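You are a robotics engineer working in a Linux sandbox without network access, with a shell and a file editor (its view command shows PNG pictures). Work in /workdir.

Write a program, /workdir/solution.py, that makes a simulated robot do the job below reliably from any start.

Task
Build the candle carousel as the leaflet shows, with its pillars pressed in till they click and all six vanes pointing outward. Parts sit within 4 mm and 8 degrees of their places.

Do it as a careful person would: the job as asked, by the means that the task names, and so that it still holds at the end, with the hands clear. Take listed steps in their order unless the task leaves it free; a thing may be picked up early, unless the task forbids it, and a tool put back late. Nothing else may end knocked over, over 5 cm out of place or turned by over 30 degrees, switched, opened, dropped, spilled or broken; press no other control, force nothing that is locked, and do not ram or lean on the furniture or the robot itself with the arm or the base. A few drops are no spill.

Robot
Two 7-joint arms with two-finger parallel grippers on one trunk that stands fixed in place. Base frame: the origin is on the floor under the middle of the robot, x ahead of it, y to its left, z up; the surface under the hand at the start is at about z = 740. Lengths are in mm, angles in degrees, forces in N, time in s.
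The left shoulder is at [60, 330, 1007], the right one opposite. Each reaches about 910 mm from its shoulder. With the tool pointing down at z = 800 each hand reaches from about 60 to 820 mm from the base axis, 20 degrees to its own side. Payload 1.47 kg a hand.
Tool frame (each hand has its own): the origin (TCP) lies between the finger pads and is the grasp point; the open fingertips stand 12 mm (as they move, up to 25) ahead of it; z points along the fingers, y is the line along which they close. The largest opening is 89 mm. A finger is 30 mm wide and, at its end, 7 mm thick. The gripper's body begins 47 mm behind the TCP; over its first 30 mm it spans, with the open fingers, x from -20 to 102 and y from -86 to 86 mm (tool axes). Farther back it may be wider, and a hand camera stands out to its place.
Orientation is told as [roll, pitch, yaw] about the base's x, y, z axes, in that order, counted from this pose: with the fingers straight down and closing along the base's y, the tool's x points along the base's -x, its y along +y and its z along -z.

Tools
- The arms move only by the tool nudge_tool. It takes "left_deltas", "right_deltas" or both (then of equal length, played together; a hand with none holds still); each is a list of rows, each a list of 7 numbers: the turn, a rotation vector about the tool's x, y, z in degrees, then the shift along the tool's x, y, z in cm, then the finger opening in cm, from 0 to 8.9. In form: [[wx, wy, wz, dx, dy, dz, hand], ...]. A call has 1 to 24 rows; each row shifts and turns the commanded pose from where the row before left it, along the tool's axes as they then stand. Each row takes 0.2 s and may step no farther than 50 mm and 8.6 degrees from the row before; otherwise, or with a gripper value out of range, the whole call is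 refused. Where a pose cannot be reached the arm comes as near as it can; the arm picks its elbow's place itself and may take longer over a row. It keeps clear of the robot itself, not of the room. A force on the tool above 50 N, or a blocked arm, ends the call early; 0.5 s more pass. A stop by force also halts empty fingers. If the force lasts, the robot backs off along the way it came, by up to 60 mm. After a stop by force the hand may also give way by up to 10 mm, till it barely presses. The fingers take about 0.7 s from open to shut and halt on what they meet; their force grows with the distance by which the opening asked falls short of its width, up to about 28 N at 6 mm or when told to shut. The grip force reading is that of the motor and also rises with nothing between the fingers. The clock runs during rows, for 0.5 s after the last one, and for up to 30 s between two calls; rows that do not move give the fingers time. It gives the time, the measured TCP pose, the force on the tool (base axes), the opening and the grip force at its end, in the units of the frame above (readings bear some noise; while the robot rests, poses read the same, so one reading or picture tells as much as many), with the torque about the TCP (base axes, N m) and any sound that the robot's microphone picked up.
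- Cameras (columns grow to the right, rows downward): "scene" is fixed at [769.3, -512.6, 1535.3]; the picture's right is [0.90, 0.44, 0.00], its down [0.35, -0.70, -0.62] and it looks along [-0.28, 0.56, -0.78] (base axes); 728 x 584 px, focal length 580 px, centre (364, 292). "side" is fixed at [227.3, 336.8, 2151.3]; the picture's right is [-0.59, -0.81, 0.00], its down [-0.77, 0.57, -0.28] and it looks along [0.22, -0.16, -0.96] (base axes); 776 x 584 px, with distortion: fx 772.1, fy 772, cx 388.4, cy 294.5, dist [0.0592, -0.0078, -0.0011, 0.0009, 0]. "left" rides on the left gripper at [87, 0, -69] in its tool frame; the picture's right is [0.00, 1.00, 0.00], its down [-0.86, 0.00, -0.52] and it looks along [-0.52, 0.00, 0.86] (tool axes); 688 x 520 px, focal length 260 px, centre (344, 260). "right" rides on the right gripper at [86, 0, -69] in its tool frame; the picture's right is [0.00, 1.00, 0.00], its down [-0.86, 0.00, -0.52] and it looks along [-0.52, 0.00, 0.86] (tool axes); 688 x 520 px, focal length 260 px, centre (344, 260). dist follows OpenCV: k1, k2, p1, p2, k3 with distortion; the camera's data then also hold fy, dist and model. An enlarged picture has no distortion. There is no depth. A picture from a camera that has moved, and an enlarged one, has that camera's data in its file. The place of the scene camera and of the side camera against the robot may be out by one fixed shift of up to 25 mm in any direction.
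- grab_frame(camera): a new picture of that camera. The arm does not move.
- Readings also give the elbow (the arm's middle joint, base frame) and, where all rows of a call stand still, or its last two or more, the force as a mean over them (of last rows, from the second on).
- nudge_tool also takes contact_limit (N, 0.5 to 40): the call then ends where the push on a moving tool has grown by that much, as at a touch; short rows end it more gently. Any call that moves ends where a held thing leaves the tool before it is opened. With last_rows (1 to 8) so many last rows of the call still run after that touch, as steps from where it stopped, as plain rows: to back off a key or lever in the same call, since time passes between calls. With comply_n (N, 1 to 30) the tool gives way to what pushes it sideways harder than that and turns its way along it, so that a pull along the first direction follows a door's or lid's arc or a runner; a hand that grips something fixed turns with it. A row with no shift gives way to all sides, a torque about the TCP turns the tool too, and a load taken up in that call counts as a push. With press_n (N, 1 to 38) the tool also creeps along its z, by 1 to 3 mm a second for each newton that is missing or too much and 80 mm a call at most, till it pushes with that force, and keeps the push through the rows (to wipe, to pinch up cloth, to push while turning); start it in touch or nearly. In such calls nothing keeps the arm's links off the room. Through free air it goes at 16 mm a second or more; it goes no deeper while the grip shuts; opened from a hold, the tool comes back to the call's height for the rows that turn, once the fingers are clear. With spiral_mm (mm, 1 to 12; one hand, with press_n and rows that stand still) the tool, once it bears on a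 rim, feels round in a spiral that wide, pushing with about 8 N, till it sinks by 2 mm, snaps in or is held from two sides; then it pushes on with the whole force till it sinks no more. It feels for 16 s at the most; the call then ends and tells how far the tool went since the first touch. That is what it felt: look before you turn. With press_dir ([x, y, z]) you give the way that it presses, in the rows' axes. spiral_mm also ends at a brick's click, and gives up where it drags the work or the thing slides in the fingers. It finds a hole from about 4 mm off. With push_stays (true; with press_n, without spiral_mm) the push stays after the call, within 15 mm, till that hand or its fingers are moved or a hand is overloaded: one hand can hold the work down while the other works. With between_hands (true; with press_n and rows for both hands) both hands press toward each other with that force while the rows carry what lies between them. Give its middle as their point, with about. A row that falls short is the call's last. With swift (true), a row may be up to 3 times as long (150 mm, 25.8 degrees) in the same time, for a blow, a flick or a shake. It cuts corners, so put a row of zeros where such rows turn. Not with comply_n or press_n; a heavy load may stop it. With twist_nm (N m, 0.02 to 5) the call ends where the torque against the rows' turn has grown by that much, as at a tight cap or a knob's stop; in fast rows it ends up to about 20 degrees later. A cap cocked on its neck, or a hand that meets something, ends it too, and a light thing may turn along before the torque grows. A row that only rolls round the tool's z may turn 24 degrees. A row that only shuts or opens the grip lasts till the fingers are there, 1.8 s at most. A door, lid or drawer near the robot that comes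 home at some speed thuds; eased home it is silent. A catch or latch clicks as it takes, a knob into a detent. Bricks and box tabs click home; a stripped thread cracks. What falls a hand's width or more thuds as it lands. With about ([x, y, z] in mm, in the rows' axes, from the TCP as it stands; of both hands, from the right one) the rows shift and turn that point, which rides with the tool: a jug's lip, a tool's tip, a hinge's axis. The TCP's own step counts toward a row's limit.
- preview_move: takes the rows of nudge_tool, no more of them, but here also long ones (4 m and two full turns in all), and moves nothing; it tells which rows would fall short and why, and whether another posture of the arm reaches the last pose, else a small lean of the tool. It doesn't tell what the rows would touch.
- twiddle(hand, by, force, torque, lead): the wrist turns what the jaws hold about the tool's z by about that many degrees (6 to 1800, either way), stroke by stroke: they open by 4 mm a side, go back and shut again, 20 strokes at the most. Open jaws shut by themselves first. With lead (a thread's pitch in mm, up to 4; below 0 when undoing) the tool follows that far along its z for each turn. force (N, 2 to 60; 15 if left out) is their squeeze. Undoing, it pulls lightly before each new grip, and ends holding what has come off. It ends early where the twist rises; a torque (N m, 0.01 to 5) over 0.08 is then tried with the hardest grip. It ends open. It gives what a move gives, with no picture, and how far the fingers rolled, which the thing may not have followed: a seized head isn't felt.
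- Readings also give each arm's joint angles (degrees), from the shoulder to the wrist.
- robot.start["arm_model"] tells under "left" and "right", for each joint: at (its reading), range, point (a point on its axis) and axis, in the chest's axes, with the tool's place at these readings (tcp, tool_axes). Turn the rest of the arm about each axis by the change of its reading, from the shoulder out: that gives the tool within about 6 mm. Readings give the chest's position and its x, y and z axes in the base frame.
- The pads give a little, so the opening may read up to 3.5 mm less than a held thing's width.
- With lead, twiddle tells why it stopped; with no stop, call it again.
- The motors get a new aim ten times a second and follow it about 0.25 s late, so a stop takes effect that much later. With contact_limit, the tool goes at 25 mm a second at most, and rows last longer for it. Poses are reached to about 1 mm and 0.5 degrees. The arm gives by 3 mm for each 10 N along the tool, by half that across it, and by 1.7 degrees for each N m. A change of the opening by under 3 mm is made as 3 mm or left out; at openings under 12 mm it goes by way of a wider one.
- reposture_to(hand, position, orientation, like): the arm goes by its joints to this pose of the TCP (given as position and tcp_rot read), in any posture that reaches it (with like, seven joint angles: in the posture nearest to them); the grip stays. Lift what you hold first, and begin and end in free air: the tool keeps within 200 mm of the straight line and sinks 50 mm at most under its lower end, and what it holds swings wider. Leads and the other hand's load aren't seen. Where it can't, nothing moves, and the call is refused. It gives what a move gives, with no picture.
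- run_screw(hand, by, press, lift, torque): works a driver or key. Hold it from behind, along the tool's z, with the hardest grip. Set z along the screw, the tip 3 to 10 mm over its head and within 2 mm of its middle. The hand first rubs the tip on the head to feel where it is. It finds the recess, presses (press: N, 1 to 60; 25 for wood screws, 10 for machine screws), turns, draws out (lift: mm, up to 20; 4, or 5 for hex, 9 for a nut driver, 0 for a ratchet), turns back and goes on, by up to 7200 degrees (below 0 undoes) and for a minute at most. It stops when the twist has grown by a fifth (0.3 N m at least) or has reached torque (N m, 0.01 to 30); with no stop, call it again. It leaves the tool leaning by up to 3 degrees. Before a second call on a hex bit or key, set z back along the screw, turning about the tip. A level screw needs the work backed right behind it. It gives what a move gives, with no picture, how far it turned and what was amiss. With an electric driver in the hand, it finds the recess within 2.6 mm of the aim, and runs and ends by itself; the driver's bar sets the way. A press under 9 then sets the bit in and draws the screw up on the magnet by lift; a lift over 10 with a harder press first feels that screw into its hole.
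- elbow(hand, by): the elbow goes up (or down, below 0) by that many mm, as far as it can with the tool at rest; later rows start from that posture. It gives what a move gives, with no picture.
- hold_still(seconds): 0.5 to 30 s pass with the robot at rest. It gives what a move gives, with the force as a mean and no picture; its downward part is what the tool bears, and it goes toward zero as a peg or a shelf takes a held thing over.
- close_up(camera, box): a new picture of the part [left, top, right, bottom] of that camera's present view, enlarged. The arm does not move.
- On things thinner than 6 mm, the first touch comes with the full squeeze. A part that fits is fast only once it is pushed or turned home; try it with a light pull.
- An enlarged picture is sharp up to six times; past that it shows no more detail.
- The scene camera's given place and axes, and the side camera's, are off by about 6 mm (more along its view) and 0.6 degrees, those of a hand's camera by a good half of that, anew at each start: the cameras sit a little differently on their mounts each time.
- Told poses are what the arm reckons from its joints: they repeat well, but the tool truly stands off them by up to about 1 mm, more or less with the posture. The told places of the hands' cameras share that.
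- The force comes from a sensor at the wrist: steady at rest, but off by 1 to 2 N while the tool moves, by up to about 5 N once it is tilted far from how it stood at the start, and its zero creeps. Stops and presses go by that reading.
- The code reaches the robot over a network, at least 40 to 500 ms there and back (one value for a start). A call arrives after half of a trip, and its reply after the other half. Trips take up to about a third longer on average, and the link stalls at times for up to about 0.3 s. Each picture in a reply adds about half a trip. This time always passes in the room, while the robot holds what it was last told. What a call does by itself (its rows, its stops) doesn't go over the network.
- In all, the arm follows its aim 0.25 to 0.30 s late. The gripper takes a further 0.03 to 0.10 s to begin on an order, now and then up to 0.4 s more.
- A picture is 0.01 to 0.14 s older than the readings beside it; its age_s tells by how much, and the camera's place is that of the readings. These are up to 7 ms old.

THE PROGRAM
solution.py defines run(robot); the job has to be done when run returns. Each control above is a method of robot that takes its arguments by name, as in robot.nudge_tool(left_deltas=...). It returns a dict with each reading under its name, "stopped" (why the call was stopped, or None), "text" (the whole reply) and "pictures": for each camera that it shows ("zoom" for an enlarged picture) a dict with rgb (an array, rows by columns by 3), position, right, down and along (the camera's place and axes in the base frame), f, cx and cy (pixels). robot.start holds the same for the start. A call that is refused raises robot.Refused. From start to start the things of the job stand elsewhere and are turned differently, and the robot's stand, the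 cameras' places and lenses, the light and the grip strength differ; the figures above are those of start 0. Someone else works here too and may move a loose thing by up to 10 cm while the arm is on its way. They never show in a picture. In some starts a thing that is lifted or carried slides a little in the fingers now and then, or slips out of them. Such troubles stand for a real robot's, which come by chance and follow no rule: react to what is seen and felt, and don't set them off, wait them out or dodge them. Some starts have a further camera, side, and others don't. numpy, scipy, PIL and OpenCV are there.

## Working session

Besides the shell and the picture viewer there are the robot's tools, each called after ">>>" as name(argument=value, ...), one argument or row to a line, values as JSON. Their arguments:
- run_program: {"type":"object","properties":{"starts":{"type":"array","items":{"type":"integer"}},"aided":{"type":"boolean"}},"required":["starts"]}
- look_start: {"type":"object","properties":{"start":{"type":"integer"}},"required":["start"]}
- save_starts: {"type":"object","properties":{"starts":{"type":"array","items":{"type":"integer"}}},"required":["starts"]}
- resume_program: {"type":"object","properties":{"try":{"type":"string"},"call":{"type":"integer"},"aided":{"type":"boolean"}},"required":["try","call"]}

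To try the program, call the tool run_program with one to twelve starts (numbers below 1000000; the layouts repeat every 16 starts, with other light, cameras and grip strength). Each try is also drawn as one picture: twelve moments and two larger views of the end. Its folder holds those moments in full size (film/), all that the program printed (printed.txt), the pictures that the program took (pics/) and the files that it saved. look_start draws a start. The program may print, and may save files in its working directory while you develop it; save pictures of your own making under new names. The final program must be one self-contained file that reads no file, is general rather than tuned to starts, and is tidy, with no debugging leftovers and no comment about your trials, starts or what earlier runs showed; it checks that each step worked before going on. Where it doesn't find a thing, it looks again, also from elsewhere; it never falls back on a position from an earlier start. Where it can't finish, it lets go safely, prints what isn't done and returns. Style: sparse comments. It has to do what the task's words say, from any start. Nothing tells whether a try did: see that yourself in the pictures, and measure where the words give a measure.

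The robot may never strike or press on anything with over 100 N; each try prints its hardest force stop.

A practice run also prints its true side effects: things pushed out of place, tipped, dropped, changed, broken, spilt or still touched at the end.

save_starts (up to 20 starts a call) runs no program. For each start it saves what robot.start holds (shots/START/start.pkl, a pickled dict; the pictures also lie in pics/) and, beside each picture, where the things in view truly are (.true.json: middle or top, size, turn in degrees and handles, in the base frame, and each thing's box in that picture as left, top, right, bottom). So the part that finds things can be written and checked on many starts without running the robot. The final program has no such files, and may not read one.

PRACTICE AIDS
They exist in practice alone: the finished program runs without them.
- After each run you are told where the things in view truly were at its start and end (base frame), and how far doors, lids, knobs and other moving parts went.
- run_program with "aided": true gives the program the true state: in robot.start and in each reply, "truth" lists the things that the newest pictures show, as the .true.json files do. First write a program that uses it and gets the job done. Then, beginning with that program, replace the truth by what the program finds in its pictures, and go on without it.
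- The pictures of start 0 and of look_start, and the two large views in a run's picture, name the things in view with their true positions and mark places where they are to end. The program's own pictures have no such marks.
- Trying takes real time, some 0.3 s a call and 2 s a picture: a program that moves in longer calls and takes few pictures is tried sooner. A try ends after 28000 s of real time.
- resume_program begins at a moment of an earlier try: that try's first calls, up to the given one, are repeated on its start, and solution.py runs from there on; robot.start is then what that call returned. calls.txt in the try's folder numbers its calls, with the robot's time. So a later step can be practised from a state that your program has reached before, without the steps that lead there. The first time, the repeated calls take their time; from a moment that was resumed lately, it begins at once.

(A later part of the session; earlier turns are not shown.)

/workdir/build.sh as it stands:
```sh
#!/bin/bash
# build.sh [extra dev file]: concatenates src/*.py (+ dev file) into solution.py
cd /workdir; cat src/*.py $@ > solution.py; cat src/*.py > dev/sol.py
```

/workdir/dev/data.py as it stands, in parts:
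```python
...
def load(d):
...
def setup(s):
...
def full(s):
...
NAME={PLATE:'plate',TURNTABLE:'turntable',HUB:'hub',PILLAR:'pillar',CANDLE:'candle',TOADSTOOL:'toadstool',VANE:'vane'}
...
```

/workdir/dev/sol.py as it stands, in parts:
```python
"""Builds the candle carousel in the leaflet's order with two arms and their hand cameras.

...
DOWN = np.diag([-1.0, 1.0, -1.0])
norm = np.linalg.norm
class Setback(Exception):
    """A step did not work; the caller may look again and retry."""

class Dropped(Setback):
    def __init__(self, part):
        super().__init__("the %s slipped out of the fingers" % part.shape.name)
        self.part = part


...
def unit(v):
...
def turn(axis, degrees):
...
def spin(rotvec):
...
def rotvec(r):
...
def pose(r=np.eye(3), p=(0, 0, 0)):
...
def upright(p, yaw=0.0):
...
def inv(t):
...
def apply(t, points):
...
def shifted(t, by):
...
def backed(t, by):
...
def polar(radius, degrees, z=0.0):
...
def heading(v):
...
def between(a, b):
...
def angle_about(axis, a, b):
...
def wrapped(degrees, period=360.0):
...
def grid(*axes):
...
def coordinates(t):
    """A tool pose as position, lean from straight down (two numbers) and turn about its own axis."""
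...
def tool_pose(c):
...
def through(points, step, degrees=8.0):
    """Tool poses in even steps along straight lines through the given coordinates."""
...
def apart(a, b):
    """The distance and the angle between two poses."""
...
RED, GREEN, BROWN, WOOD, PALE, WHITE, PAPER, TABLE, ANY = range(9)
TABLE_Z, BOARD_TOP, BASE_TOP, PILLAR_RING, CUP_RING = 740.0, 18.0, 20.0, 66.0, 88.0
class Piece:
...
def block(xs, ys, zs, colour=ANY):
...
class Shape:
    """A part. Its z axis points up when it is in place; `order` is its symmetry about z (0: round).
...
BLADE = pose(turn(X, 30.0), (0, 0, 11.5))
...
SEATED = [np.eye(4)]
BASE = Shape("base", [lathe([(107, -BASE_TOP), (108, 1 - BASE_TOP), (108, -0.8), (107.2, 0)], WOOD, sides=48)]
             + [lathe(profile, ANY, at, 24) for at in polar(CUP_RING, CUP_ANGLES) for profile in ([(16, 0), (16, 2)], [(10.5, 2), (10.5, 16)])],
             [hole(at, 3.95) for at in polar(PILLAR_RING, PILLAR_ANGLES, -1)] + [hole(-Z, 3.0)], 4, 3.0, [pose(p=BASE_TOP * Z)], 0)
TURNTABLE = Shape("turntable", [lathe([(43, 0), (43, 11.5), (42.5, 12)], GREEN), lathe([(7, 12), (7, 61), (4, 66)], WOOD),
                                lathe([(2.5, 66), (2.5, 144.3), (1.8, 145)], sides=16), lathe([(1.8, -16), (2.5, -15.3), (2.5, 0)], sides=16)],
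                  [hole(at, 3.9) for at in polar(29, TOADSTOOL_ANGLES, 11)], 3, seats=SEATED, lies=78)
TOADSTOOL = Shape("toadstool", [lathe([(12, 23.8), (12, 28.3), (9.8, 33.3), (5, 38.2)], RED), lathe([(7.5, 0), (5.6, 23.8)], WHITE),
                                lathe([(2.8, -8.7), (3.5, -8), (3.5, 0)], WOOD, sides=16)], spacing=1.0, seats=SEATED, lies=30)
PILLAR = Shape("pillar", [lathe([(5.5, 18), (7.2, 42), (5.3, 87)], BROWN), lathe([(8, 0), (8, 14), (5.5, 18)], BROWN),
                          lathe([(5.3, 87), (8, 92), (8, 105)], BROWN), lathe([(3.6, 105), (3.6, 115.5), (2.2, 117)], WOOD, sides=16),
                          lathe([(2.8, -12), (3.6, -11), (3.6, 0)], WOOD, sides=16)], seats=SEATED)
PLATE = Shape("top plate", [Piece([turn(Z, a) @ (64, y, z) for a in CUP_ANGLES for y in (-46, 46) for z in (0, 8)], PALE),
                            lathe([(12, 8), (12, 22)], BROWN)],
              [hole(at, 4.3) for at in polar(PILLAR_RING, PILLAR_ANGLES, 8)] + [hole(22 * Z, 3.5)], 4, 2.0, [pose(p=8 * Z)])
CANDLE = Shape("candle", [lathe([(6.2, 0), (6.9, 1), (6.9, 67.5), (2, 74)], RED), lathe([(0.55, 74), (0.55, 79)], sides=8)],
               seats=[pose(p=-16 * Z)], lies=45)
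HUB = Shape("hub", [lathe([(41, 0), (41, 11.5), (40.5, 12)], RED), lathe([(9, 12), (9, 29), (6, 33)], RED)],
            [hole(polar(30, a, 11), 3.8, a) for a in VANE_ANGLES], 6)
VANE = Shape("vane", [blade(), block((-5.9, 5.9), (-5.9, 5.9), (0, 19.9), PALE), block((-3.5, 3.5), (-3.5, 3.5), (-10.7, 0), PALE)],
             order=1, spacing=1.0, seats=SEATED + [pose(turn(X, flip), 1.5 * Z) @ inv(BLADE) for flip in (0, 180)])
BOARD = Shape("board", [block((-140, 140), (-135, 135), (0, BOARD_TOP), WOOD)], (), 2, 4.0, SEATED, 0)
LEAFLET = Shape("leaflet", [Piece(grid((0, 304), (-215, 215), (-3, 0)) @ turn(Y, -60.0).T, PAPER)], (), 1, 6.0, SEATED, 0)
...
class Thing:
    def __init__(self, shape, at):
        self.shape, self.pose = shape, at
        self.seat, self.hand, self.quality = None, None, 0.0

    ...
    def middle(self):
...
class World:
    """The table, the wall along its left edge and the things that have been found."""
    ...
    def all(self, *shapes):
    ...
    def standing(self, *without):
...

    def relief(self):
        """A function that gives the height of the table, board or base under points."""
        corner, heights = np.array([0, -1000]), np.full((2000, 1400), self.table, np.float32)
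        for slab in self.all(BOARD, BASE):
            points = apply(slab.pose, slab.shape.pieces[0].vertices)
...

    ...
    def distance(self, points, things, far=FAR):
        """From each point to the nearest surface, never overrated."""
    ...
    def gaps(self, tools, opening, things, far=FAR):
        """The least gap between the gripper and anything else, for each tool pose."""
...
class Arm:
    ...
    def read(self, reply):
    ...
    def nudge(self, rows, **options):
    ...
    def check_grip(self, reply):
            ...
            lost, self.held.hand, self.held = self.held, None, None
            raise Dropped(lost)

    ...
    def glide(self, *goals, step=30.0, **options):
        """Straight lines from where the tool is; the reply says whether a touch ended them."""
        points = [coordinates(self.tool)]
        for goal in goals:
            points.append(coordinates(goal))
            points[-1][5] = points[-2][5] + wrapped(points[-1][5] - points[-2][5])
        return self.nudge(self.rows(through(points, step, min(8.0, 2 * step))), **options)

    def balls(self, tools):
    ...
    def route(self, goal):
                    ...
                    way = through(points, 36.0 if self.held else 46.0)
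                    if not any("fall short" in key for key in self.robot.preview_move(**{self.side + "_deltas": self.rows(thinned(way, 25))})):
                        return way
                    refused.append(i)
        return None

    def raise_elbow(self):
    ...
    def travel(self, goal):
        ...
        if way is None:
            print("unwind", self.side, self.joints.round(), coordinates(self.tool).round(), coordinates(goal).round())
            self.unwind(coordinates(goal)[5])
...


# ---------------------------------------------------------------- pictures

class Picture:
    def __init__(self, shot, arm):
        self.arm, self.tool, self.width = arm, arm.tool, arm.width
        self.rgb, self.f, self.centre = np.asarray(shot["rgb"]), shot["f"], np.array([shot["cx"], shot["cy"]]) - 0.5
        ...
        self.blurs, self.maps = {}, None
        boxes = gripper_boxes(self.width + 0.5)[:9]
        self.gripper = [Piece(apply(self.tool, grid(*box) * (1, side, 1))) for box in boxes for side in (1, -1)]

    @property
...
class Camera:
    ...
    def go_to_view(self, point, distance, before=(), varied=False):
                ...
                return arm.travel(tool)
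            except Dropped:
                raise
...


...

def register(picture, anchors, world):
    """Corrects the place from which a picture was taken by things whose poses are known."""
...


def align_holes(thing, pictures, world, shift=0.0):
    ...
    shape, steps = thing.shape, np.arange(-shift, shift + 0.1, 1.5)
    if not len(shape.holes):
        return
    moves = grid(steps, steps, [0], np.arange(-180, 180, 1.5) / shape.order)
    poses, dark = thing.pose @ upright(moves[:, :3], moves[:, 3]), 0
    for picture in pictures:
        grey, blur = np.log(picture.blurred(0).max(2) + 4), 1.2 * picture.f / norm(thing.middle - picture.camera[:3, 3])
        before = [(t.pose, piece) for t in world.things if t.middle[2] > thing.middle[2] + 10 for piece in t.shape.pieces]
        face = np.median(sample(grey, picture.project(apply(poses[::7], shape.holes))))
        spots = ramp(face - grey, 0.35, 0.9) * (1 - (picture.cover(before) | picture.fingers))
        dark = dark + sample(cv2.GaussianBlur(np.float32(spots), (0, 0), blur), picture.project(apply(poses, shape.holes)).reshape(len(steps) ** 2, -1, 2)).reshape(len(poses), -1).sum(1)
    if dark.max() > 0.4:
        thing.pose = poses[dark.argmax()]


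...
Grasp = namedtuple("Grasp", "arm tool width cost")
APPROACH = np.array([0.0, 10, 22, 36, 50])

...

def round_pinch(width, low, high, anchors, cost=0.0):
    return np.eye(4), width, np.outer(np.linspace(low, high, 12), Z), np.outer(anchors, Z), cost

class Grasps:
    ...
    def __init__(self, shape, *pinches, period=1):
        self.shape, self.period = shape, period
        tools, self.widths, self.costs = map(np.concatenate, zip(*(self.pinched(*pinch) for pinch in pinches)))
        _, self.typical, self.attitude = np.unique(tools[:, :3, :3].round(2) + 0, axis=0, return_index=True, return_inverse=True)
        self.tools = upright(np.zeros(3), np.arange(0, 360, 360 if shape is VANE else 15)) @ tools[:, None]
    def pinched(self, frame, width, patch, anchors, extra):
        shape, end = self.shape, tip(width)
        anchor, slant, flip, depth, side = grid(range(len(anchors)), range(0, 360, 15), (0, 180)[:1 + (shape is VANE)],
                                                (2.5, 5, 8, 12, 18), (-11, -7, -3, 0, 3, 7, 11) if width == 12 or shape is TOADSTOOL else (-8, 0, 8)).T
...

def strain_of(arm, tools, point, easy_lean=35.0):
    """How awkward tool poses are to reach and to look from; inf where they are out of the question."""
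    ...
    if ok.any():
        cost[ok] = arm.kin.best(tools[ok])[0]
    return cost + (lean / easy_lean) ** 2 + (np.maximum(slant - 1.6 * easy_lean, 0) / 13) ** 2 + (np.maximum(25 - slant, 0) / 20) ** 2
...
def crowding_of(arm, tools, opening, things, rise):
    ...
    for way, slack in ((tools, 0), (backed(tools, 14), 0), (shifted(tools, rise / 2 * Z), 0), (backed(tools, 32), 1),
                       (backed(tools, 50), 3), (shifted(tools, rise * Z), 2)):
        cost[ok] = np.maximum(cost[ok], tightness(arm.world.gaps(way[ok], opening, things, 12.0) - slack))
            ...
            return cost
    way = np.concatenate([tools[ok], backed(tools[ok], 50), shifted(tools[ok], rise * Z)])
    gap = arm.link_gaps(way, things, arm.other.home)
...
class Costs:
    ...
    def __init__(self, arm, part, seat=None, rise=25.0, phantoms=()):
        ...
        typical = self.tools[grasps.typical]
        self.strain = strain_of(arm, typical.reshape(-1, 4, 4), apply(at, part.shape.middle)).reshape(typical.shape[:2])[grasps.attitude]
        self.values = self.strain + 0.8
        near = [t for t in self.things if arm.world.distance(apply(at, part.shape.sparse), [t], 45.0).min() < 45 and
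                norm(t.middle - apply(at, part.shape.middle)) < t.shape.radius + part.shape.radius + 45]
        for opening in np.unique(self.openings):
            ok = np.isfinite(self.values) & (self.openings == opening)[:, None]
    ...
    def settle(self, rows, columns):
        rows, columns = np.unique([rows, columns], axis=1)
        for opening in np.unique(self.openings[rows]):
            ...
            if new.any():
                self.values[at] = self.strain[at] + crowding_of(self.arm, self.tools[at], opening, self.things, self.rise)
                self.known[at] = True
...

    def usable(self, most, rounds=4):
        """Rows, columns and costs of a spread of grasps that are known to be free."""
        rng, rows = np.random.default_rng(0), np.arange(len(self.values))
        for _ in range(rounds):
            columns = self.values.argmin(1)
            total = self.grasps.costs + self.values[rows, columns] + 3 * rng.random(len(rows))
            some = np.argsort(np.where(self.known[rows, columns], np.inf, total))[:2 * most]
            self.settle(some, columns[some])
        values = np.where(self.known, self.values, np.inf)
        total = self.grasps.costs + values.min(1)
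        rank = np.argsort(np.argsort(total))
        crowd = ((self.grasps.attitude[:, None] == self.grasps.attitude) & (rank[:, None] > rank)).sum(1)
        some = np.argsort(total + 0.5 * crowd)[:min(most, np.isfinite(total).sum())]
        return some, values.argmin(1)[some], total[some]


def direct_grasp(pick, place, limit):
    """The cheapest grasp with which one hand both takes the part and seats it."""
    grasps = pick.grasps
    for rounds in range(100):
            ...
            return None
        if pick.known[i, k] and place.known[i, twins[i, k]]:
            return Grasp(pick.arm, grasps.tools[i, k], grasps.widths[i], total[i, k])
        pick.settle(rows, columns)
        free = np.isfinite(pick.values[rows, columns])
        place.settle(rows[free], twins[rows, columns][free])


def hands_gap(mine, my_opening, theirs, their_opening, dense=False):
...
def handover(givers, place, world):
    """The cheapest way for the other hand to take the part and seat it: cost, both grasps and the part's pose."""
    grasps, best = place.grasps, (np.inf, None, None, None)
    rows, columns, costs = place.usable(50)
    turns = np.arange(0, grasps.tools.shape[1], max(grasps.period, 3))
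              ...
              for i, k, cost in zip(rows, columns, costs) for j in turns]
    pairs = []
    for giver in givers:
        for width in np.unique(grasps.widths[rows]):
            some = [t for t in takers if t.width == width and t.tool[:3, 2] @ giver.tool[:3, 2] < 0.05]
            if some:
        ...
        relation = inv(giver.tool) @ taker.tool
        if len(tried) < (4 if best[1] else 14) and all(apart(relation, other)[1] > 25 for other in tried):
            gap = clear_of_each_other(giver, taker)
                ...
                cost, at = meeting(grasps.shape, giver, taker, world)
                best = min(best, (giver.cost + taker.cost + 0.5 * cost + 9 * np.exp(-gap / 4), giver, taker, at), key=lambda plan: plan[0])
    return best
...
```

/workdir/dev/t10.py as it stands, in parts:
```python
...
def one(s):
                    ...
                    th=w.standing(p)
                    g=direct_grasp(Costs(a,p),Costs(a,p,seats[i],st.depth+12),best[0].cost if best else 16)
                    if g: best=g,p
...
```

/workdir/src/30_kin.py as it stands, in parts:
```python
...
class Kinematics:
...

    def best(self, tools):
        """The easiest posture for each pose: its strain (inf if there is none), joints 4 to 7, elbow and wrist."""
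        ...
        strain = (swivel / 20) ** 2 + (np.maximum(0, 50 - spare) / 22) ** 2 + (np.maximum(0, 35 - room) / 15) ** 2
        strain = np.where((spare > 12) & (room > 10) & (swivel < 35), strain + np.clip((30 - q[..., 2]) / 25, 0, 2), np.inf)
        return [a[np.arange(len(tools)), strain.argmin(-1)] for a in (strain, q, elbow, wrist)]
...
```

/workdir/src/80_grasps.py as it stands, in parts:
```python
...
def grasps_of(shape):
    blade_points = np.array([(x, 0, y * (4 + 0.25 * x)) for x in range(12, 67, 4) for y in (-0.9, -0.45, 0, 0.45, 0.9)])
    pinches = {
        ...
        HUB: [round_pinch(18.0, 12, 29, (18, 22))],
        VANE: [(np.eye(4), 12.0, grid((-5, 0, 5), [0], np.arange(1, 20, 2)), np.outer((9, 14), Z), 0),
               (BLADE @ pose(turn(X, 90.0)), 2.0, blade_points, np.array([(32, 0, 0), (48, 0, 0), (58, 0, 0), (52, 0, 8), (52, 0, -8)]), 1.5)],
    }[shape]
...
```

```bash
cd /workdir/dev && cat > t11.py <<'EOF'
from data import *
g=grasps_of(VANE); post=np.flatnonzero(g.widths==12); tools=g.tools[post,0]
def show(i,tag):
    t=tools[i]; e=angle_about(Y,-Z,t[:3,2]); a=apply(inv(t),(0,0,14))
    print('  ',tag,'slant %.0f flip %d dx %.1f depth %.1f cost %.1f'%(e,t[1,1]<0,-a[0],tip(12)-a[2],g.costs[post[i]]))
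w=World(); hub=Thing(HUB,upright((500,0,890))); seats=hub.pose@STEPS[-1].seats
th=[hub]+[Thing(VANE,x) for x in seats[1:]]
G=np.array([w.gaps(backed(seats[0]@tools,b),16.5,th,12.) for b in (0,14,32)]).min(0)
for i in np.argsort(g.costs[post]+tightness(G))[:24:2]: show(i,'gap %.1f'%G[i])
for s in (0,2,5):
    R,w,arms,pics=setup(s); by={x.name:x for x in (*NAME,BASE,BOARD,LEAFLET)}
    w.things=[Thing(by[n],p) for n,p in pickle.load(open('found%d.pkl'%s,'rb'))]
    b=min(w.all(BOARD),key=lambda t:t.middle[1])
    for v in w.all(VANE):
        if v.pose[2,2]<0.98:
            print(s,'tilt %.0f'%between(v.pose[:3,2],Z),'low %.1f'%apply(v.pose,VANE.corners)[:,2].min(),'post z %.1f'%apply(v.pose,(0,0,10))[2],'x axis z %.2f'%v.pose[2,0],'post-board %.1f'%w.distance(apply(v.pose,VANE.pieces[1].vertices),[b]).min(), 'blade-board %.1f'%w.distance(apply(v.pose,VANE.cloud),[b]).min())
            T_=v.pose@tools; ok=between(T_[:,:3,2],-Z)<73
            for op in (21,17):
                G=np.where(ok,w.gaps(T_,op,w.standing(v),12.),-99)
                i=G.argmax(); show(i,'op %d gap %.1f lean %.0f'%(op,G[i],between(T_[i,:3,2],-Z)))
EOF
python t11.py
```

```text
   gap 6.1 slant 60 flip 0 dx 11.0 depth 2.5 cost 2.2
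   gap 4.5 slant -30 flip 0 dx -11.0 depth 5.0 cost 1.9
   gap 4.5 slant -30 flip 1 dx 11.0 depth 2.5 cost 2.0
   gap 3.4 slant 45 flip 0 dx 7.0 depth 2.5 cost 1.4
   gap 4.0 slant 60 flip 0 dx 11.0 depth 5.0 cost 1.8
   gap 2.5 slant -30 flip 0 dx -7.0 depth 5.0 cost 1.2
   gap 3.4 slant 45 flip 1 dx -11.0 depth 2.5 cost 2.3
   gap 2.5 slant 45 flip 1 dx -7.0 depth 5.0 cost 1.3
   gap 2.5 slant -30 flip 1 dx 7.0 depth 2.5 cost 1.7
   gap 2.5 slant 60 flip 1 dx -11.0 depth 8.0 cost 1.7
   gap 2.5 slant -45 flip 1 dx 11.0 depth 8.0 cost 1.7
   gap 2.5 slant 45 flip 0 dx 11.0 depth 5.0 cost 1.8
0 tilt 31 low 739.9 post z 759.6 x axis z -0.01 post-board 3.5 blade-board -0.1
   op 21 gap -2.6 lean 64 slant -60 flip 1 dx -3.0 depth 2.5 cost 0.8
   op 17 gap -1.8 lean 33 slant -15 flip 0 dx 12.3 depth 12.8 cost 1.4
0 tilt 34 low 740.1 post z 759.4 x axis z 0.02 post-board 6.4 blade-board 0.1
   op 21 gap -3.6 lean 34 slant 0 flip 0 dx 3.0 depth 17.0 cost 0.5
   op 17 gap -3.6 lean 55 slant -45 flip 0 dx -3.0 depth 2.5 cost 0.9
2 tilt 32 low 739.2 post z 758.7 x axis z -0.01 post-board 3.6 blade-board -0.8
   op 21 gap -2.0 lean 34 slant -15 flip 0 dx 12.3 depth 9.8 cost 1.6
   op 17 gap -1.2 lean 34 slant -15 flip 0 dx 12.3 depth 9.8 cost 1.6
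2 tilt 32 low 739.0 post z 758.5 x axis z 0.00 post-board 3.2 blade-board -1.0
   op 21 gap -0.5 lean 35 slant -15 flip 0 dx 12.3 depth 7.3 cost 1.8
   op 17 gap 0.1 lean 35 slant -15 flip 0 dx 12.3 depth 7.3 cost 1.8
2 tilt 89 low 739.0 post z 746.1 x axis z 0.18 post-board -1.0 blade-board -1.0
   op 21 gap -99.0 lean 89 slant 0 flip 0 dx 3.0 depth 7.5 cost 0.6
   op 17 gap -99.0 lean 89 slant 0 flip 0 dx 3.0 depth 7.5 cost 0.6
5 tilt 30 low 738.9 post z 758.6 x axis z 0.01 post-board 5.3 blade-board -1.1
   op 21 gap -2.8 lean 34 slant -15 flip 0 dx 12.3 depth 9.8 cost 1.6
   op 17 gap -1.5 lean 34 slant -15 flip 0 dx 12.3 depth 9.8 cost 1.6
5 tilt 31 low 738.5 post z 758.1 x axis z 0.01 post-board 5.7 blade-board -1.5
   op 21 gap -3.6 lean 31 slant 0 flip 0 dx 3.0 depth 17.0 cost 0.5
   op 17 gap -3.2 lean 31 slant 0 flip 0 dx 3.0 depth 17.0 cost 0.5
```

```bash
cd /workdir/dev && cat > t11.py <<'EOF'
from data import *
rows=grid(np.arange(-75,76,15),(0,180),(2.5,5,8,12,17),(-19,-17,-15,-13,-11,-7,0,7,11,13,15,17,19))
tools=pose(turn(Y,rows[:,0])@DOWN@turn(Z,rows[:,1]),(0,0,14))@pose(p=np.c_[rows[:,3],0*rows[:,3],rows[:,2]-tip(12)])
patch=grid(np.linspace(-5.9,5.9,13),[0],np.arange(0.5,20,1)); on=apply(inv(tools),patch)
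inner=np.minimum(15.2-abs(on[...,0]),tip(12)-on[...,2]); area=(inner>0).mean(1)*240
ok=(box_distance(gripper_boxes(13.6),apply(inv(tools),VANE.cloud)).min(1)>0.3)&(area>20)
ims=[]
for s in range(16):
    R,w,arms,pics=setup(s); by={x.name:x for x in (*NAME,BASE,BOARD,LEAFLET)}
    w.things=[Thing(by[n],p) for n,p in pickle.load(open('found%d.pkl'%s,'rb'))]
    b=min(w.all(BOARD),key=lambda t:t.middle[1])
    for v in w.all(VANE):
        if v.pose[2,2]<0.99:
            tilt=between(v.pose[:3,2],Z); c=apply(inv(b.pose),apply(v.pose,(0,0,10))); k=np.argmax(np.abs(c[:2])-(140,135)); n=-b.pose[:3,k]*np.sign(c[k])
            line='%d tilt %.0f roll %.0f pitch %.0f low %.1f out %.1f edge-normal at %.0f'%(s,tilt,90-between(v.pose[:3,1],Z),90-between(v.pose[:3,0],Z),apply(v.pose,VANE.corners)[:,2].min(),abs(c[k])-(140,135)[k],angle_about(Z,v.pose[:3,0],n))
            T_=v.pose@tools; good=ok&(between(T_[:,:3,2],-Z)<70)
            if good.any():
                G=np.full(len(tools),-9.); G[good]=w.gaps(T_[good],18,w.standing(v),12.)
                for need in (1,2.5):
                    i=np.argmax(area*(G>need)); line+=' | gap %.1f area %.0f in %.1f %s'%(G[i],area[i],inner[i].max(),rows[i].astype(int)) if G[i]>need else ' | -'
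            print(line)
EOF
python t11.py
```

```text
0 tilt 31 roll -31 pitch -1 low 739.9 out 8.4 edge-normal at 31 | gap 1.2 area 70 in 5.1 [-15   0   8  17] | gap 2.7 area 50 in 2.1 [ 0  0 12 19]
0 tilt 34 roll -34 pitch 1 low 740.1 out 10.2 edge-normal at 53 | - | -
1 tilt 31 roll -31 pitch 0 low 738.6 out 13.1 edge-normal at -13 | gap 2.8 area 216 in 14.1 [ 0  0 12  7] | gap 2.8 area 216 in 14.1 [ 0  0 12  7]
1 tilt 31 roll -31 pitch 1 low 739.0 out 11.3 edge-normal at 54 | - | -
1 tilt 12 roll -4 pitch -11 low 740.4 out 17.4 edge-normal at 87 | gap 1.2 area 144 in 11.0 [-60 180   5   7] | gap 3.6 area 103 in 9.3 [-15   0   2   0]
2 tilt 32 roll -32 pitch -0 low 739.2 out 8.7 edge-normal at 28 | gap 1.5 area 83 in 4.1 [ 0  0 12 17] | gap 2.6 area 51 in 4.3 [-15   0   5  17]
2 tilt 32 roll -32 pitch 0 low 739.0 out 8.7 edge-normal at 19 | gap 2.5 area 116 in 6.1 [ 0  0 12 15] | gap 2.5 area 116 in 6.1 [ 0  0 12 15]
2 tilt 89 roll -79 pitch 11 low 739.0 out 35.7 edge-normal at -65
3 tilt 31 roll -31 pitch 1 low 739.0 out 28.9 edge-normal at -19 | gap 3.0 area 216 in 14.1 [ 0  0 12  7] | gap 3.0 area 216 in 14.1 [ 0  0 12  7]
3 tilt 30 roll -30 pitch -1 low 739.6 out 8.8 edge-normal at 69 | - | -
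4 tilt 31 roll -31 pitch -0 low 739.0 out 8.2 edge-normal at 23 | gap 2.5 area 150 in 8.1 [ 0  0 12 13] | gap 2.5 area 150 in 8.1 [ 0  0 12 13]
4 tilt 30 roll -30 pitch 0 low 739.2 out 21.2 edge-normal at 36 | gap 3.7 area 216 in 14.1 [ 0  0 12  7] | gap 3.7 area 216 in 14.1 [ 0  0 12  7]
5 tilt 30 roll -30 pitch 0 low 738.9 out 9.9 edge-normal at 39 | gap 1.0 area 50 in 2.1 [ 0  0 12 19] | -
5 tilt 31 roll -31 pitch 0 low 738.5 out 8.8 edge-normal at 62 | - | -
6 tilt 90 roll -80 pitch 10 low 740.6 out 11.2 edge-normal at 100
6 tilt 89 roll -80 pitch 9 low 740.1 out 29.0 edge-normal at -71
7 tilt 74 roll -73 pitch 5 low 739.7 out 30.3 edge-normal at -70
8 tilt 31 roll -31 pitch 0 low 739.5 out 8.9 edge-normal at 42 | gap 1.3 area 29 in 2.8 [-15   0   5  19] | -
8 tilt 88 roll -81 pitch 9 low 740.0 out 10.2 edge-normal at 94
9 tilt 90 roll -81 pitch 9 low 739.8 out 31.1 edge-normal at -24
10 tilt 30 roll -30 pitch 0 low 738.7 out 13.4 edge-normal at -40 | gap 3.1 area 216 in 14.1 [ 0  0 12  7] | gap 3.1 area 216 in 14.1 [ 0  0 12  7]
10 tilt 30 roll -30 pitch 1 low 738.2 out 19.5 edge-normal at -15 | gap 2.3 area 216 in 14.1 [ 0  0 12  7] | gap 3.5 area 172 in 12.0 [-60 180   8   7]
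10 tilt 30 roll -30 pitch 1 low 738.7 out 34.2 edge-normal at -23 | gap 3.1 area 216 in 14.1 [ 0  0 12  7] | gap 3.1 area 216 in 14.1 [ 0  0 12  7]
11 tilt 31 roll -31 pitch 0 low 738.9 out 9.4 edge-normal at 52 | - | -
11 tilt 90 roll -80 pitch 10 low 739.7 out 23.8 edge-normal at -101
12 tilt 86 roll -81 pitch 8 low 739.5 out 36.8 edge-normal at -66
12 tilt 87 roll -77 pitch 12 low 740.3 out 35.7 edge-normal at -59
13 tilt 30 roll -30 pitch -0 low 738.9 out 27.5 edge-normal at -20 | gap 3.6 area 216 in 14.1 [ 0  0 12  7] | gap 3.6 area 216 in 14.1 [ 0  0 12  7]
13 tilt 30 roll -30 pitch -0 low 739.2 out 7.8 edge-normal at 17 | gap 2.2 area 116 in 6.1 [ 0  0 12 15] | gap 3.9 area 83 in 4.1 [ 0  0 12 17]
13 tilt 89 roll -81 pitch 9 low 739.6 out 38.8 edge-normal at -60
14 tilt 90 roll -80 pitch 10 low 740.0 out 31.7 edge-normal at -70
```

```bash
cd /workdir && python - <<'EOF'
s=open('src/80_grasps.py').read()
s=s.replace('''        VANE: [(np.eye(4), 12.0, grid((-5, 0, 5), [0], np.arange(1, 20, 2)), np.outer((9, 14), Z), 0),
''','''        VANE: [(np.eye(4), 12.0, post_points, np.outer((9, 14), Z), 0),
               (BLADE @ upright(np.zeros(3), 90.0), 12.0, apply(inv(BLADE @ upright(np.zeros(3), 90.0)), post_points[:, (1, 0, 2)]), np.outer((9.7, 7.7), Z), 0.5),
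''').replace('''    blade_points =''','''    post_points = grid((-5, -2.5, 0, 2.5, 5), [0], np.arange(1.5, 20, 2))
    blade_points =''')
open('src/80_grasps.py','w').write(s)
EOF
./build.sh; cd dev; cat > t11.py <<'EOF'
from data import *
s=0
R,w,arms,pics=setup(s); g=grasps_of(VANE); print(g.tools.shape)
B=w.things[0].pose
for st in STEPS[:-1]:
    P=w.all(st.parent)[0].pose
    w.things+=[Thing(st.shape,P@x) for x in st.seats]
seats=w.all(HUB)[0].pose@STEPS[-1].seats
def d(i): t=g.tools[i,0]; return 'w%d %s z%s cost %.1f'%(g.widths[i],'x' if abs(t[0,1])>.9 else 'y',t[:3,2].round(1),g.costs[i])
for i in range(6):
  for a in arms.values():
    c=Costs(a,Thing(VANE,B),seats[i],22,[Thing(VANE,x) for j,x in enumerate(seats) if j!=i])
    n=np.isfinite(c.values[:,0]); rows=np.flatnonzero(n&(g.widths==12)); c.settle(rows,0*rows)
    tot=np.where(c.known[:,0],c.values[:,0]+g.costs,np.inf); k=tot.argmin()
    print(i,a.side,n.sum(),len(rows),np.isfinite(tot).sum(),'%.1f strain %.1f'%(tot[k],c.strain[k,0]),d(k))
tools=c.tools[rows,0]
for way in (tools, backed(tools, 14), shifted(tools, 11 * Z),backed(tools, 32)): print([ (t.shape.name[:4],(w.gaps(way,16.5,[t],12.)>.3).sum()) for t in c.things if (w.gaps(way,16.5,[t],12.)<.3).any()])
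EOF
python t11.py | sed 's/np.int64//g'
```

```text
(4444, 1, 4, 4)
0 left 961 350 87 5.6 strain 2.1 w12 y z[ 0.5  0.  -0.9] cost 1.7
0 right 246 246 63 5.1 strain 1.7 w12 y z[ 0.5  0.  -0.9] cost 1.7
1 left 1286 314 63 5.1 strain 1.7 w12 y z[ 0.5  0.  -0.9] cost 1.7
1 right 546 146 15 5.2 strain 1.8 w12 y z[ 0.5  0.  -0.9] cost 1.7
2 left 1240 268 72 5.6 strain 1.9 w12 y z[ 0.5  0.  -0.9] cost 1.7
2 right 960 204 49 5.2 strain 1.7 w12 y z[ 0.5  0.  -0.9] cost 1.7
3 left 1007 295 102 6.9 strain 1.0 w12 x z[ 0.   0.5 -0.9] cost 3.0
3 right 994 152 54 5.7 strain 2.0 w12 y z[-0.7  0.  -0.7] cost 1.2
4 left 350 350 85 5.1 strain 1.8 w12 y z[ 0.5  0.  -0.9] cost 1.7
4 right 636 204 38 6.8 strain 1.0 w12 y z[-0.5  0.  -0.9] cost 1.3
5 left 492 302 65 5.0 strain 1.6 w12 y z[ 0.5  0.  -0.9] cost 1.7
5 right 194 194 68 5.6 strain 1.9 w12 y z[-0.7  0.  -0.7] cost 1.2
[('vane', (120)), ('vane', (68))]
[('vane', (186)), ('vane', (146))]
[('vane', (176)), ('vane', (160))]
[]
```

```bash
cd /workdir/dev && cat >> t11.py <<'EOF'
by={x.name:x for x in (*NAME,BASE,BOARD,LEAFLET)}
w.things+=[Thing(by[n],p) for n,p in pickle.load(open('found%d.pkl'%s,'rb')) if n in('vane','board','leaflet')]
for v in w.all(VANE):
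  for a in arms.values():
    pk=Costs(a,v); c=Costs(a,v,seats[2],22,[Thing(VANE,x) for j,x in enumerate(seats) if j!=2])
    r=direct_grasp(pk,c,30); print(a.side,'%.0f'%between(v.pose[:3,2],Z),r and '%.1f'%r.cost,np.isfinite(pk.values).sum(),(pk.known&np.isfinite(pk.values)).sum(),end=' ; ')
    rows=np.flatnonzero(g.widths==12); c.settle(rows,0*rows); pk.settle(rows,0*rows); tot=(c.values[:,0]+pk.values[:,0]+g.costs)[rows]; print('%.1f'%tot.min(),d(rows[tot.argmin()]))
EOF
python t11.py | tail -12
```

```text
left 31 16.2 31 5 ; 16.2 w12 x z[-0.  -0.3 -1. ] cost 4.2
right 31 15.8 238 12 ; 15.8 w12 x z[-0.  -0.5 -0.9] cost 4.3
left 1 8.8 230 77 ; 8.8 w12 x z[-0.   0.3 -1. ] cost 3.0
right 1 12.4 295 19 ; 12.4 w12 x z[-0.  -0.3 -1. ] cost 4.2
left 1 8.8 309 102 ; 8.8 w12 x z[-0.   0.3 -1. ] cost 3.0
right 1 10.3 355 31 ; 10.3 w12 x z[-0.  -0.5 -0.9] cost 3.9
left 34 13.4 261 57 ; 13.4 w12 x z[-0.   0.3 -1. ] cost 2.9
right 34 17.4 264 12 ; 17.4 w12 x z[-0.  -0.5 -0.9] cost 4.3
left 1 8.0 270 50 ; 8.0 w12 y z[ 0.5  0.  -0.9] cost 1.7
right 1 7.6 407 55 ; 7.6 w12 y z[ 0.5  0.  -0.9] cost 1.7
left 1 8.2 350 60 ; 8.2 w12 y z[ 0.5  0.  -0.9] cost 1.7
right 1 7.8 404 60 ; 7.8 w12 y z[ 0.5  0.  -0.9] cost 1.7
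```

```bash
cd /workdir/dev && export OPENBLAS_NUM_THREADS=1; sed -i 's/if best else 16/if best else 18/' t10.py; time timeout 570 python t10.py | grep -E "^[0-9]|toads|vane|HAND" | cut -c1-230
```

```text
0
   toads | l5.0 w24 l14 | l3.5 w24 l14 | r9.4 w24 l50 5s
   vane | r3.3 w12 l15 | l6.5 w12 l13 | l6.6 w12 l14 | l7.0 w12 l14 | r7.1 w12 l3 | r7.9 w12 l0 7s
1
   toads | l4.7 w24 l14 | l10.1 w24 l19 | HAND t178 l11.4(4.2+2.6) w15>24 l14 6s
   vane | r2.7 w12 l1 | l6.4 w12 l14 | l6.6 w12 l14 | r7.8 w12 l21 | l7.8 w12 l0 | l8.0 w12 l1 7s
2
   toads | l4.4 w24 l14 | r3.8 w24 l16 | l4.3 w24 l13 4s
   vane | l2.8 w12 l0 | l2.7 w12 l1 | l8.1 w12 l29 | l7.7 w12 l1 | l8.5 w12 l1 | HAND t88 r15.4(6.5+6.0) w12>2 l10 7s
3
   toads | l6.3 w24 l14 | l3.4 w24 l14 | l10.0 w24 l20 7s
   vane | l4.3 w12 l34 | l6.5 w12 l14 | r3.5 w12 l0 | l7.5 w12 l29 | r7.6 w12 l29 | r13.1 w12 l60 5s
4
   toads | r7.5 w24 l15 | l3.4 w24 l14 | HAND t78 NONE 50 3.0 17s
   candl | HAND t0 NONE 50 0.6 | l2.3 w13 l0 | r1.6 w13 l15 | r2.5 w13 l1 55s
   vane | r3.0 w12 l1 | r7.0 w12 l14 | r7.7 w12 l29 | r7.2 w12 l14 | r12.2 w12 l45 | r7.8 w12 l1 7s
5
   toads | r4.3 w24 l12 | r8.5 w24 l19 | l11.8 w24 l19 8s
   vane | r2.6 w12 l0 | r3.6 w12 l0 | l6.6 w12 l15 | r7.5 w12 l29 | l7.7 w12 l0 | r8.2 w12 l0 6s
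6
   toads | l4.1 w24 l13 | r3.7 w24 l15 | r3.4 w24 l14 4s
   vane | r2.7 w12 l0 | l2.7 w12 l1 | r7.5 w12 l28 | l7.8 w12 l29 | HAND t90 r10.8(3.3+5.1) w2>12 l31 | HAND t88 NONE 26 6.6 9s
7
   toads | l4.5 w24 l14 | l4.0 w24 l14 | HAND t179 r13.1(5.0+2.5) w15>24 l29 8s
   vane | l2.6 w12 l0 | l3.6 w12 l14 | l6.6 w12 l14 | l6.6 w12 l14 | l7.9 w12 l29 | HAND t74 r18.1(5.8+7.7) w12>2 l16 7s
8
   toads | l4.0 w24 l14 | l4.8 w24 l14 | l3.8 w24 l13 3s
   vane | l2.6 w12 l1 | l2.6 w12 l1 | l7.8 w12 l29 | l2.7 w12 l1 | l15.4 w12 l45 | HAND t88 r15.0(7.3+5.0) w2>12 l56 7s
9
   toads | l3.9 w24 l15 | l4.5 w24 l14 | HAND t80 NONE 50 3.2 6s
   vane | l2.7 w12 l1 | l6.4 w12 l13 | l6.5 w12 l14 | r2.7 w12 l1 | l7.5 w12 l28 | HAND t89 l11.9(4.7+5.0) w2>12 l30 9s
10
   toads | l4.1 w24 l14 | l3.3 w24 l14 | r3.4 w24 l14 4s
   vane | l3.7 w12 l30 | l6.6 w12 l14 | l7.1 w12 l15 | r2.6 w12 l1 | r7.5 w12 l29 | r7.4 w12 l0 6s
11
   toads | l4.1 w24 l14 | l3.8 w24 l15 | l3.4 w24 l14 4s
   vane | l2.6 w12 l0 | l6.5 w12 l13 | l6.5 w12 l14 | l6.7 w12 l16 | l7.1 w12 l0 | HAND t89 l10.5(3.2+5.7) w2>12 l30 9s
12
   toads | l4.5 w24 l15 | HAND t179 l13.9(3.9+5.0) w15>24 l14 | HAND t80 NONE 50 4.0 5s
   vane | l2.8 w12 l0 | l3.1 w12 l0 | l6.5 w12 l14 | r7.4 w12 l28 | r13.9 w12 l57 | HAND t86 l15.3(4.9+5.8) w12>2 l8 6s
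13
   toads | l8.2 w24 l13 | l3.4 w24 l14 | l3.5 w24 l14 11s
   candl | HAND t0 NONE 50 0.6 | l2.4 w13 l0 | l3.1 w13 l1 | l2.3 w13 l1 31s
   vane | l4.0 w12 l33 | l6.7 w12 l14 | l7.5 w12 l13 | r7.0 w12 l15 | r10.4 w12 l0 | HAND t88 r18.1(5.6+9.1) w12>2 l9 7s
14
   toads | l4.4 w24 l15 | l3.6 w24 l15 | l8.4 w24 l18 4s
   vane | l2.7 w12 l1 | l6.6 w12 l13 | l4.6 w12 l15 | l7.5 w12 l28 | l6.6 w12 l14 | HAND t89 r18.8(6.9+9.0) w12>2 l17 8s
15
   toads | l5.2 w24 l14 | l3.4 w24 l13 | l3.4 w24 l14 11s
   vane | l2.6 w12 l1 | l6.5 w12 l14 | l4.1 w12 l14 | l6.6 w12 l13 | l8.4 w12 l30 | l8.4 w12 l30 6s
real	4m0.150s
user	7m50.351s
sys	0m1.032s
```

```bash
cd /workdir/dev && cat > t11.py <<'EOF'
from data import *
for s in (4,13,3,15):
    R,w,arms,pics=full(s); g=grasps_of(CANDLE); B=w.things[0].pose
    for st in STEPS[:4]:
        P=w.all(st.parent)[0].pose
        w.things+=[Thing(st.shape,P@x) for x in st.seats]
    seat=max(B@STEPS[4].seats,key=lambda x:x[0,3]); print(s,B[:3,3],seat[:3,3],w.all(LEAFLET)[0].pose[:2,3])
    # free attitudes: general lean, grip near the top
    c=grid([0],[0],[0],range(-30,31,5),range(-40,21,5),range(0,360,15)); tools=tool_pose(c); tools=shifted(backed(tools,tip(14)-8),apply(seat,(0,0,60)))
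    for a in arms.values():
        q,e,wr,spare=a.kin.solve(tools[:,None],a.kin.LAST,a.kin.branch); sw=a.kin.swivel(e,wr); room=np.minimum(q-a.kin.low[3:],a.kin.high[3:]-q).min(-1)
        sp=np.where((sw<35)&(room>10),spare,-99).max(1); ok=sp>0
        G=np.full(len(tools),-9.); 
        if ok.any(): G[ok]=w.gaps(tools[ok],18,w.things,12.)
        ideal=np.abs(tools[:,2,1])<0.02
        for name,m in (('ideal',ideal),('any',ideal|True)):
            i=np.argmax(np.where(m&(G>1.5),sp,-99)); print('  ',a.side,name,'spare %.0f gap %.1f'%(sp[i],G[i]),c[i,3:],'strain %.1f'%a.kin.best(tools[i:i+1])[0][0],'link %.0f'%a.link_gaps(tools[i:i+1],w.things,a.other.home)[0])
EOF
python t11.py
```

```text
4 [638.04 -51.56 760.55] [725.85 -57.39 763.55] [893.87 179.52]
   left ideal spare 123 gap -16.5 [-30. -40.   0.] strain 1.6 link 56
   left any spare 123 gap -16.5 [-30. -40.   0.] strain 1.6 link 56
   right ideal spare 22 gap 3.8 [  0.  -5. 180.] strain 1.6 link 65
   right any spare 43 gap 3.1 [ 30.   0. 195.] strain 0.2 link 65
13 [648.96  98.35 759.79] [736.95  97.36 762.79] [853.55 394.34]
   left ideal spare 26 gap 5.2 [  0.  -5. 180.] strain 1.4 link 65
   left any spare 41 gap 3.1 [-10.  -5. 180.] strain 0.3 link 65
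   right ideal spare -99 gap -9.0 [-30. -40.   0.] strain inf link 46
   right any spare -99 gap -9.0 [-30. -40.   0.] strain inf link 46
3 [590.28  57.67 759.8 ] [656.09  -0.75 762.8 ] [850.54 345.58]
   left ideal spare 69 gap 2.1 [ -5.  -5. 135.] strain 0.0 link 65
   left any spare 69 gap 2.1 [ -5.  -5. 135.] strain 0.0 link 65
   right ideal spare 59 gap 3.8 [ 20.   5. 285.] strain 0.0 link 65
   right any spare 167 gap 3.4 [ 30. -20. 315.] strain 1.1 link 65
15 [645.89 199.42 760.21] [733.64 206.01 763.21] [870.41 361.4 ]
   left ideal spare 57 gap 3.5 [  0.  -5. 180.] strain 0.1 link 65
   left any spare 65 gap 4.2 [-10.  -5. 180.] strain 0.0 link 65
   right ideal spare -99 gap -9.0 [-30. -40.   0.] strain inf link 48
   right any spare -99 gap -9.0 [-30. -40.   0.] strain inf link 48
```

```bash
cd /workdir && python - <<'EOF'
s=open('src/30_kin.py').read()
s=s.replace("def best(self, tools):","def best(self, tools, least=6.0):").replace("(spare > 12)","(spare > least)")
open('src/30_kin.py','w').write(s)

s=open('src/80_grasps.py').read()
s=s.replace('''        tools, self.widths, self.costs = map(np.concatenate, zip(*(self.pinched(*pinch) for pinch in pinches)))
''','''        found = [self.pinched(*pinch) for pinch in pinches]
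        tools, self.widths, self.costs = map(np.concatenate, zip(*found))
        self.pinch = np.repeat(np.arange(len(found)), [len(entry[0]) for entry in found])
''')
s=s.replace("range(0, 360, 15), (0, 180)[:1","[*range(0, 360, 15), -7, 7], (0, 180)[:1")
s=s.replace("def strain_of(arm, tools, point, easy_lean=35.0):","def strain_of(arm, tools, point, easy_lean=35.0, least=6.0):").replace("arm.kin.best(tools[ok])[0]","arm.kin.best(tools[ok], least)[0]")
s=s.replace('''        self.strain = strain_of(arm, typical.reshape(-1, 4, 4), apply(at, part.shape.middle)).reshape(typical.shape[:2])[grasps.attitude]
        self.values = self.strain + 0.8
        near = [t for t in self.things if arm.world.distance(apply(at, part.shape.sparse), [t], 45.0).min() < 45 and
                norm(t.middle - apply(at, part.shape.middle)) < t.shape.radius + part.shape.radius + 45]
''','''        self.middle = apply(at, part.shape.middle)
        self.values = 0.8 + strain_of(arm, typical.reshape(-1, 4, 4), self.middle, least=-15).reshape(typical.shape[:2])[grasps.attitude]
        near = [t for t in self.things if norm(t.middle - self.middle) < t.shape.radius + part.shape.radius + 30]
''')
s=s.replace("self.values[at] = self.strain[at] + crowding_of(","self.values[at] = strain_of(self.arm, self.tools[at], self.middle) + crowding_of(")
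s=s.replace("(backed(tools, 50), 3)","(backed(tools, HOVER), 3)").replace("backed(tools[ok], 50)","backed(tools[ok], HOVER)").replace("APPROACH = np.array([0.0, 10, 22, 36, 50])","HOVER = 45.0\nAPPROACH = np.array([0.0, 10, 22, 34, HOVER])")
a=s.index("    def usable"); b=s.index("def direct_grasp")
s=s[:a]+'''    def usable(self, most, rounds=4):
        """For each pinch, a spread of grasps that are known to be free, each with the column that it was tried in."""
        grasps, rng, found = self.grasps, np.random.default_rng(0), []
        for pinch in np.unique(grasps.pinch):
            rows = np.flatnonzero(grasps.pinch == pinch)
            for _ in range(rounds):
                columns = self.values[rows].argmin(1)
                total = grasps.costs[rows] + self.values[rows, columns] + 4 * rng.random(len(rows))
                some = np.argsort(np.where(self.known[rows, columns], np.inf, total))[:2 * most]
                self.settle(rows[some], columns[some])
            values = np.where(self.known, self.values, np.inf)[rows]
            total, attitude = grasps.costs[rows] + values.min(1), grasps.attitude[rows]
            crowd = ((attitude[:, None] == attitude) & (total[:, None] > total)).sum(1)
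            found += [Grasp(self.arm, grasps.tools[rows[i], values[i].argmin()], grasps.widths[rows[i]], total[i])
                      for i in np.argsort(total + 0.7 * crowd)[:most] if np.isfinite(total[i])]
        return found


'''+s[b:]
s=s.replace(", each with the column that it was tried in","")
a=s.index("    rows, columns, costs = place.usable(50)"); b=s.index("    pairs = []")
s=s[:a]+'''    turns = upright(np.zeros(3), np.arange(0, grasps.tools.shape[1], max(grasps.period, 3)) * 15.0)
    takers = [grasp._replace(tool=twist @ grasp.tool) for grasp in place.usable(30) for twist in turns]
'''+s[b:]
s=s.replace("np.unique(grasps.widths[rows]):\n            some = [t","np.unique(grasps.widths):\n            some = [t")
s=s.replace('''    """The cheapest way for the other hand to take the part and seat it: cost, both grasps and the part's pose."""
    grasps, best = place.grasps, (np.inf, None, None, None)''','''    """The cheapest way for the other hand to take the part over and seat it."""
    grasps, best = place.grasps, NO_ROUTE''')
s=s.replace("(4 if best[1] else 14)","(4 if best.first else 14)")
s=s.replace("best = min(best, (giver.cost + taker.cost + 0.5 * cost + 9 * np.exp(-gap / 4), giver, taker, at), key=lambda plan: plan[0])",
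 "best = cheapest([best, Route(5 + giver.cost + taker.cost + 0.5 * cost + 9 * np.exp(-gap / 4), giver, taker, at)])")
s=s.replace('''HOVER = 45.0''','''Route = namedtuple("Route", "cost first second meeting seat", defaults=[None] * 4)
NO_ROUTE = Route(np.inf)
HOVER = 45.0''')
s=s.replace('''def round_pinch(''','''def cheapest(routes):
    return min([NO_ROUTE, *routes], key=lambda route: route.cost)


def round_pinch(''')
s=s.replace("def direct_grasp(pick, place, limit):","def direct(pick, place, limit):").replace('''            return None
        if pick.known''','''            break
        if pick.known''').replace("return Grasp(pick.arm, grasps.tools[i, k], grasps.widths[i], total[i, k])","return Route(total[i, k], Grasp(pick.arm, grasps.tools[i, k], grasps.widths[i], total[i, k]))")
s=s.replace('''        place.settle(rows[free], twins[rows, columns][free])
''','''        place.settle(rows[free], twins[rows, columns][free])
    return NO_ROUTE
''').replace("rows, columns = np.unique([rows, columns], axis=1)","rows, columns = np.unique(np.array([rows, columns], int), axis=1)")
open('src/80_grasps.py','w').write(s)

s=open('src/40_world.py').read()
s=s.replace("self.seat, self.hand, self.quality = None, None, 0.0","self.parent, self.seat, self.hand, self.quality = None, None, None, 0.0")
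s=s.replace('''    def relief(self):''','''    def family(self, root):
        """A thing and all that is seated on it."""
        return [root] + [member for child in self.things if child.parent is root for member in self.family(child)]

    def arrange(self, root):
        for thing in self.family(root)[1:]:
            thing.pose = thing.parent.pose @ thing.seat

    def relief(self):''').replace("table, board or base under points","table, board, base or plate under points").replace("for slab in self.all(BOARD, BASE):","for slab in self.all(BOARD, BASE) + [plate for plate in self.all(PLATE) if not plate.hand]:")
open('src/40_world.py','w').write(s)

s=open('src/60_picture.py').read()
s=s.replace('''        boxes = gripper_boxes(self.width + 0.5)[:9]
        self.gripper = [Piece(apply(self.tool, grid(*box) * (1, side, 1))) for box in boxes for side in (1, -1)]
''','''        self.gripper = [Piece(apply(hand.tool, grid(*box) * (1, side, 1))) for hand in (arm, arm.other) if apart(hand.tool, arm.tool)[0] < 250
                        for box in gripper_boxes(hand.width + 0.5)[:9] for side in (1, -1)]
''').replace("self.arm, self.tool, self.width = arm, arm.tool, arm.width","self.arm, self.tool = arm, arm.tool")
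open('src/60_picture.py','w').write(s)

s=open('src/70_fit.py').read()
s=s.replace('''def register(''','''def refit(things, pictures, world, shift, tilt, frame=None, good=0.7, tries=8):
    """Like fit, but starts anew from poses farther off while the outline is not found well."""
    frame = pose(p=things[0].middle) if frame is None else frame
    starts, best, rng = [thing.pose for thing in things], (-1, None), np.random.default_rng(2)
    for i in range(tries + 1):
        wide = min(i, 1) * 2.0
        jump = frame @ pose(spin(rng.normal(size=3) * tilt * wide), rng.normal(size=3) * shift * wide) @ inv(frame)
        for thing, start in zip(things, starts):
            thing.pose = jump @ start
        quality = fit(things, pictures, world, np.multiply(shift, 1 + wide), np.multiply(tilt, 1 + wide), 2.0 + wide, frame) - 0.02 * wide
        if quality > best[0]:
            best = quality, [thing.pose for thing in things]
        if quality > good:
            break
    for thing, at in zip(things, best[1]):
        thing.pose = at
    return best[0]


def register(''')
s=s.replace('''    if not len(shape.holes):
        return
    moves = grid(steps, steps, [0], np.arange(-180, 180, 1.5) / shape.order)
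''','''    holes = np.array([at for at in shape.holes if all(norm((at - t.seat[:3, 3])[:2]) > 2 for t in world.things if t.parent is thing)])
    if not len(holes):
        return
    half = 180 / shape.order if len(holes) == len(shape.holes) else 180
    moves = grid(steps, steps, [0], np.arange(-half, half, 1.0))
''').replace("apply(poses[::7], shape.holes)","apply(poses[::7], holes)").replace("apply(poses, shape.holes)","apply(poses, holes)")
s=s.replace("        thing.pose = poses[dark.argmax()]","        thing.pose = poses[np.argmax(dark * (1 - 0.2 * np.abs(moves[:, 3]) / 180))]")
s=s.replace("for t in world.things if t.middle[2] > thing.middle[2] + 10 for piece","for t in world.things if t.middle[2] > thing.middle[2] + 10 and t.parent is not thing for piece")
open('src/70_fit.py','w').write(s)

s=open('src/50_arm.py').read()
s=s.replace('''        points = [coordinates(self.tool)]
        for goal in goals:
            points.append(coordinates(goal))
            points[-1][5] = points[-2][5] + wrapped(points[-1][5] - points[-2][5])
        return self.nudge(self.rows(through(points, step, min(8.0, 2 * step))), **options)
''','''        rows, a = [], coordinates(self.tool)
        for goal, size in zip(goals, np.broadcast_to(step, len(goals))):
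            b = coordinates(goal)
            b[5] = a[5] + wrapped(b[5] - a[5])
            rows, a = rows + self.rows(through([a, b], size, min(8.0, 1.5 * size))), b
        return self.nudge(rows, **options)
''').replace('''"""Straight lines from where the tool is; the reply says whether a touch ended them."""''','''"""Straight lines from where the tool is, with a step for each; the reply says whether a touch ended them."""''')
open('src/50_arm.py','w').write(s)
EOF
cat > src/88_eyes.py <<'EOF'


# ---------------------------------------------------------------- keeping the picture of the table up to date

class Eyes:
    def __init__(self, arms, world):
        self.arms, self.world, self.base = arms, world, None
        self.cameras = {arm: Camera(arm) for arm in arms}

    def snap(self, arm, *things, border=10.0):
        return self.cameras[arm].snap(np.concatenate([apply(t.pose, t.shape.sparse) for t in things]), border)

    def views(self, point, distance, radius, count, arm=None, varied=False):
        """Pictures of a place from several sides, by default with the hand on that side."""
        pictures = []
        for hand in [arm] if arm else sorted(self.arms, key=lambda a: norm(a.kin.shoulder - point)):
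            if hand.held or hand.other.held:
                continue
            hand.other.park()
            hand.opening = 88.0
            for i in range(count):
                try:
                    self.cameras[hand].go_to_view(point, distance + 90 * varied * (i % 2), pictures, varied)
                except Setback:
                    continue
                pictures.append(self.cameras[hand].snap(point + polar(radius, np.arange(0, 360, 30.0))))
            if len(pictures) >= min(2, count):
                break
        return pictures

    def overview(self, shift):
        world, pictures = self.world, []
        for arm, side in zip(self.arms, (1, -1)):
            arm.opening = 88.0
            arm.travel(tool_pose([400 + shift, 200 * side, 1080 + shift, 0, -10, 10 * side]))
            pictures.append(self.cameras[arm].whole())
        world.low, world.high = Plan(pictures, world.table).bounds()
        plan = Plan(pictures, world.table + BOARD_TOP)
        for shape in (BASE, BOARD, BOARD, LEAFLET):
            thing = (Plan(pictures, world.table) if shape is LEAFLET else plan).place(shape, world)
            if thing.quality > (1.3 if shape is BASE else 0.4):
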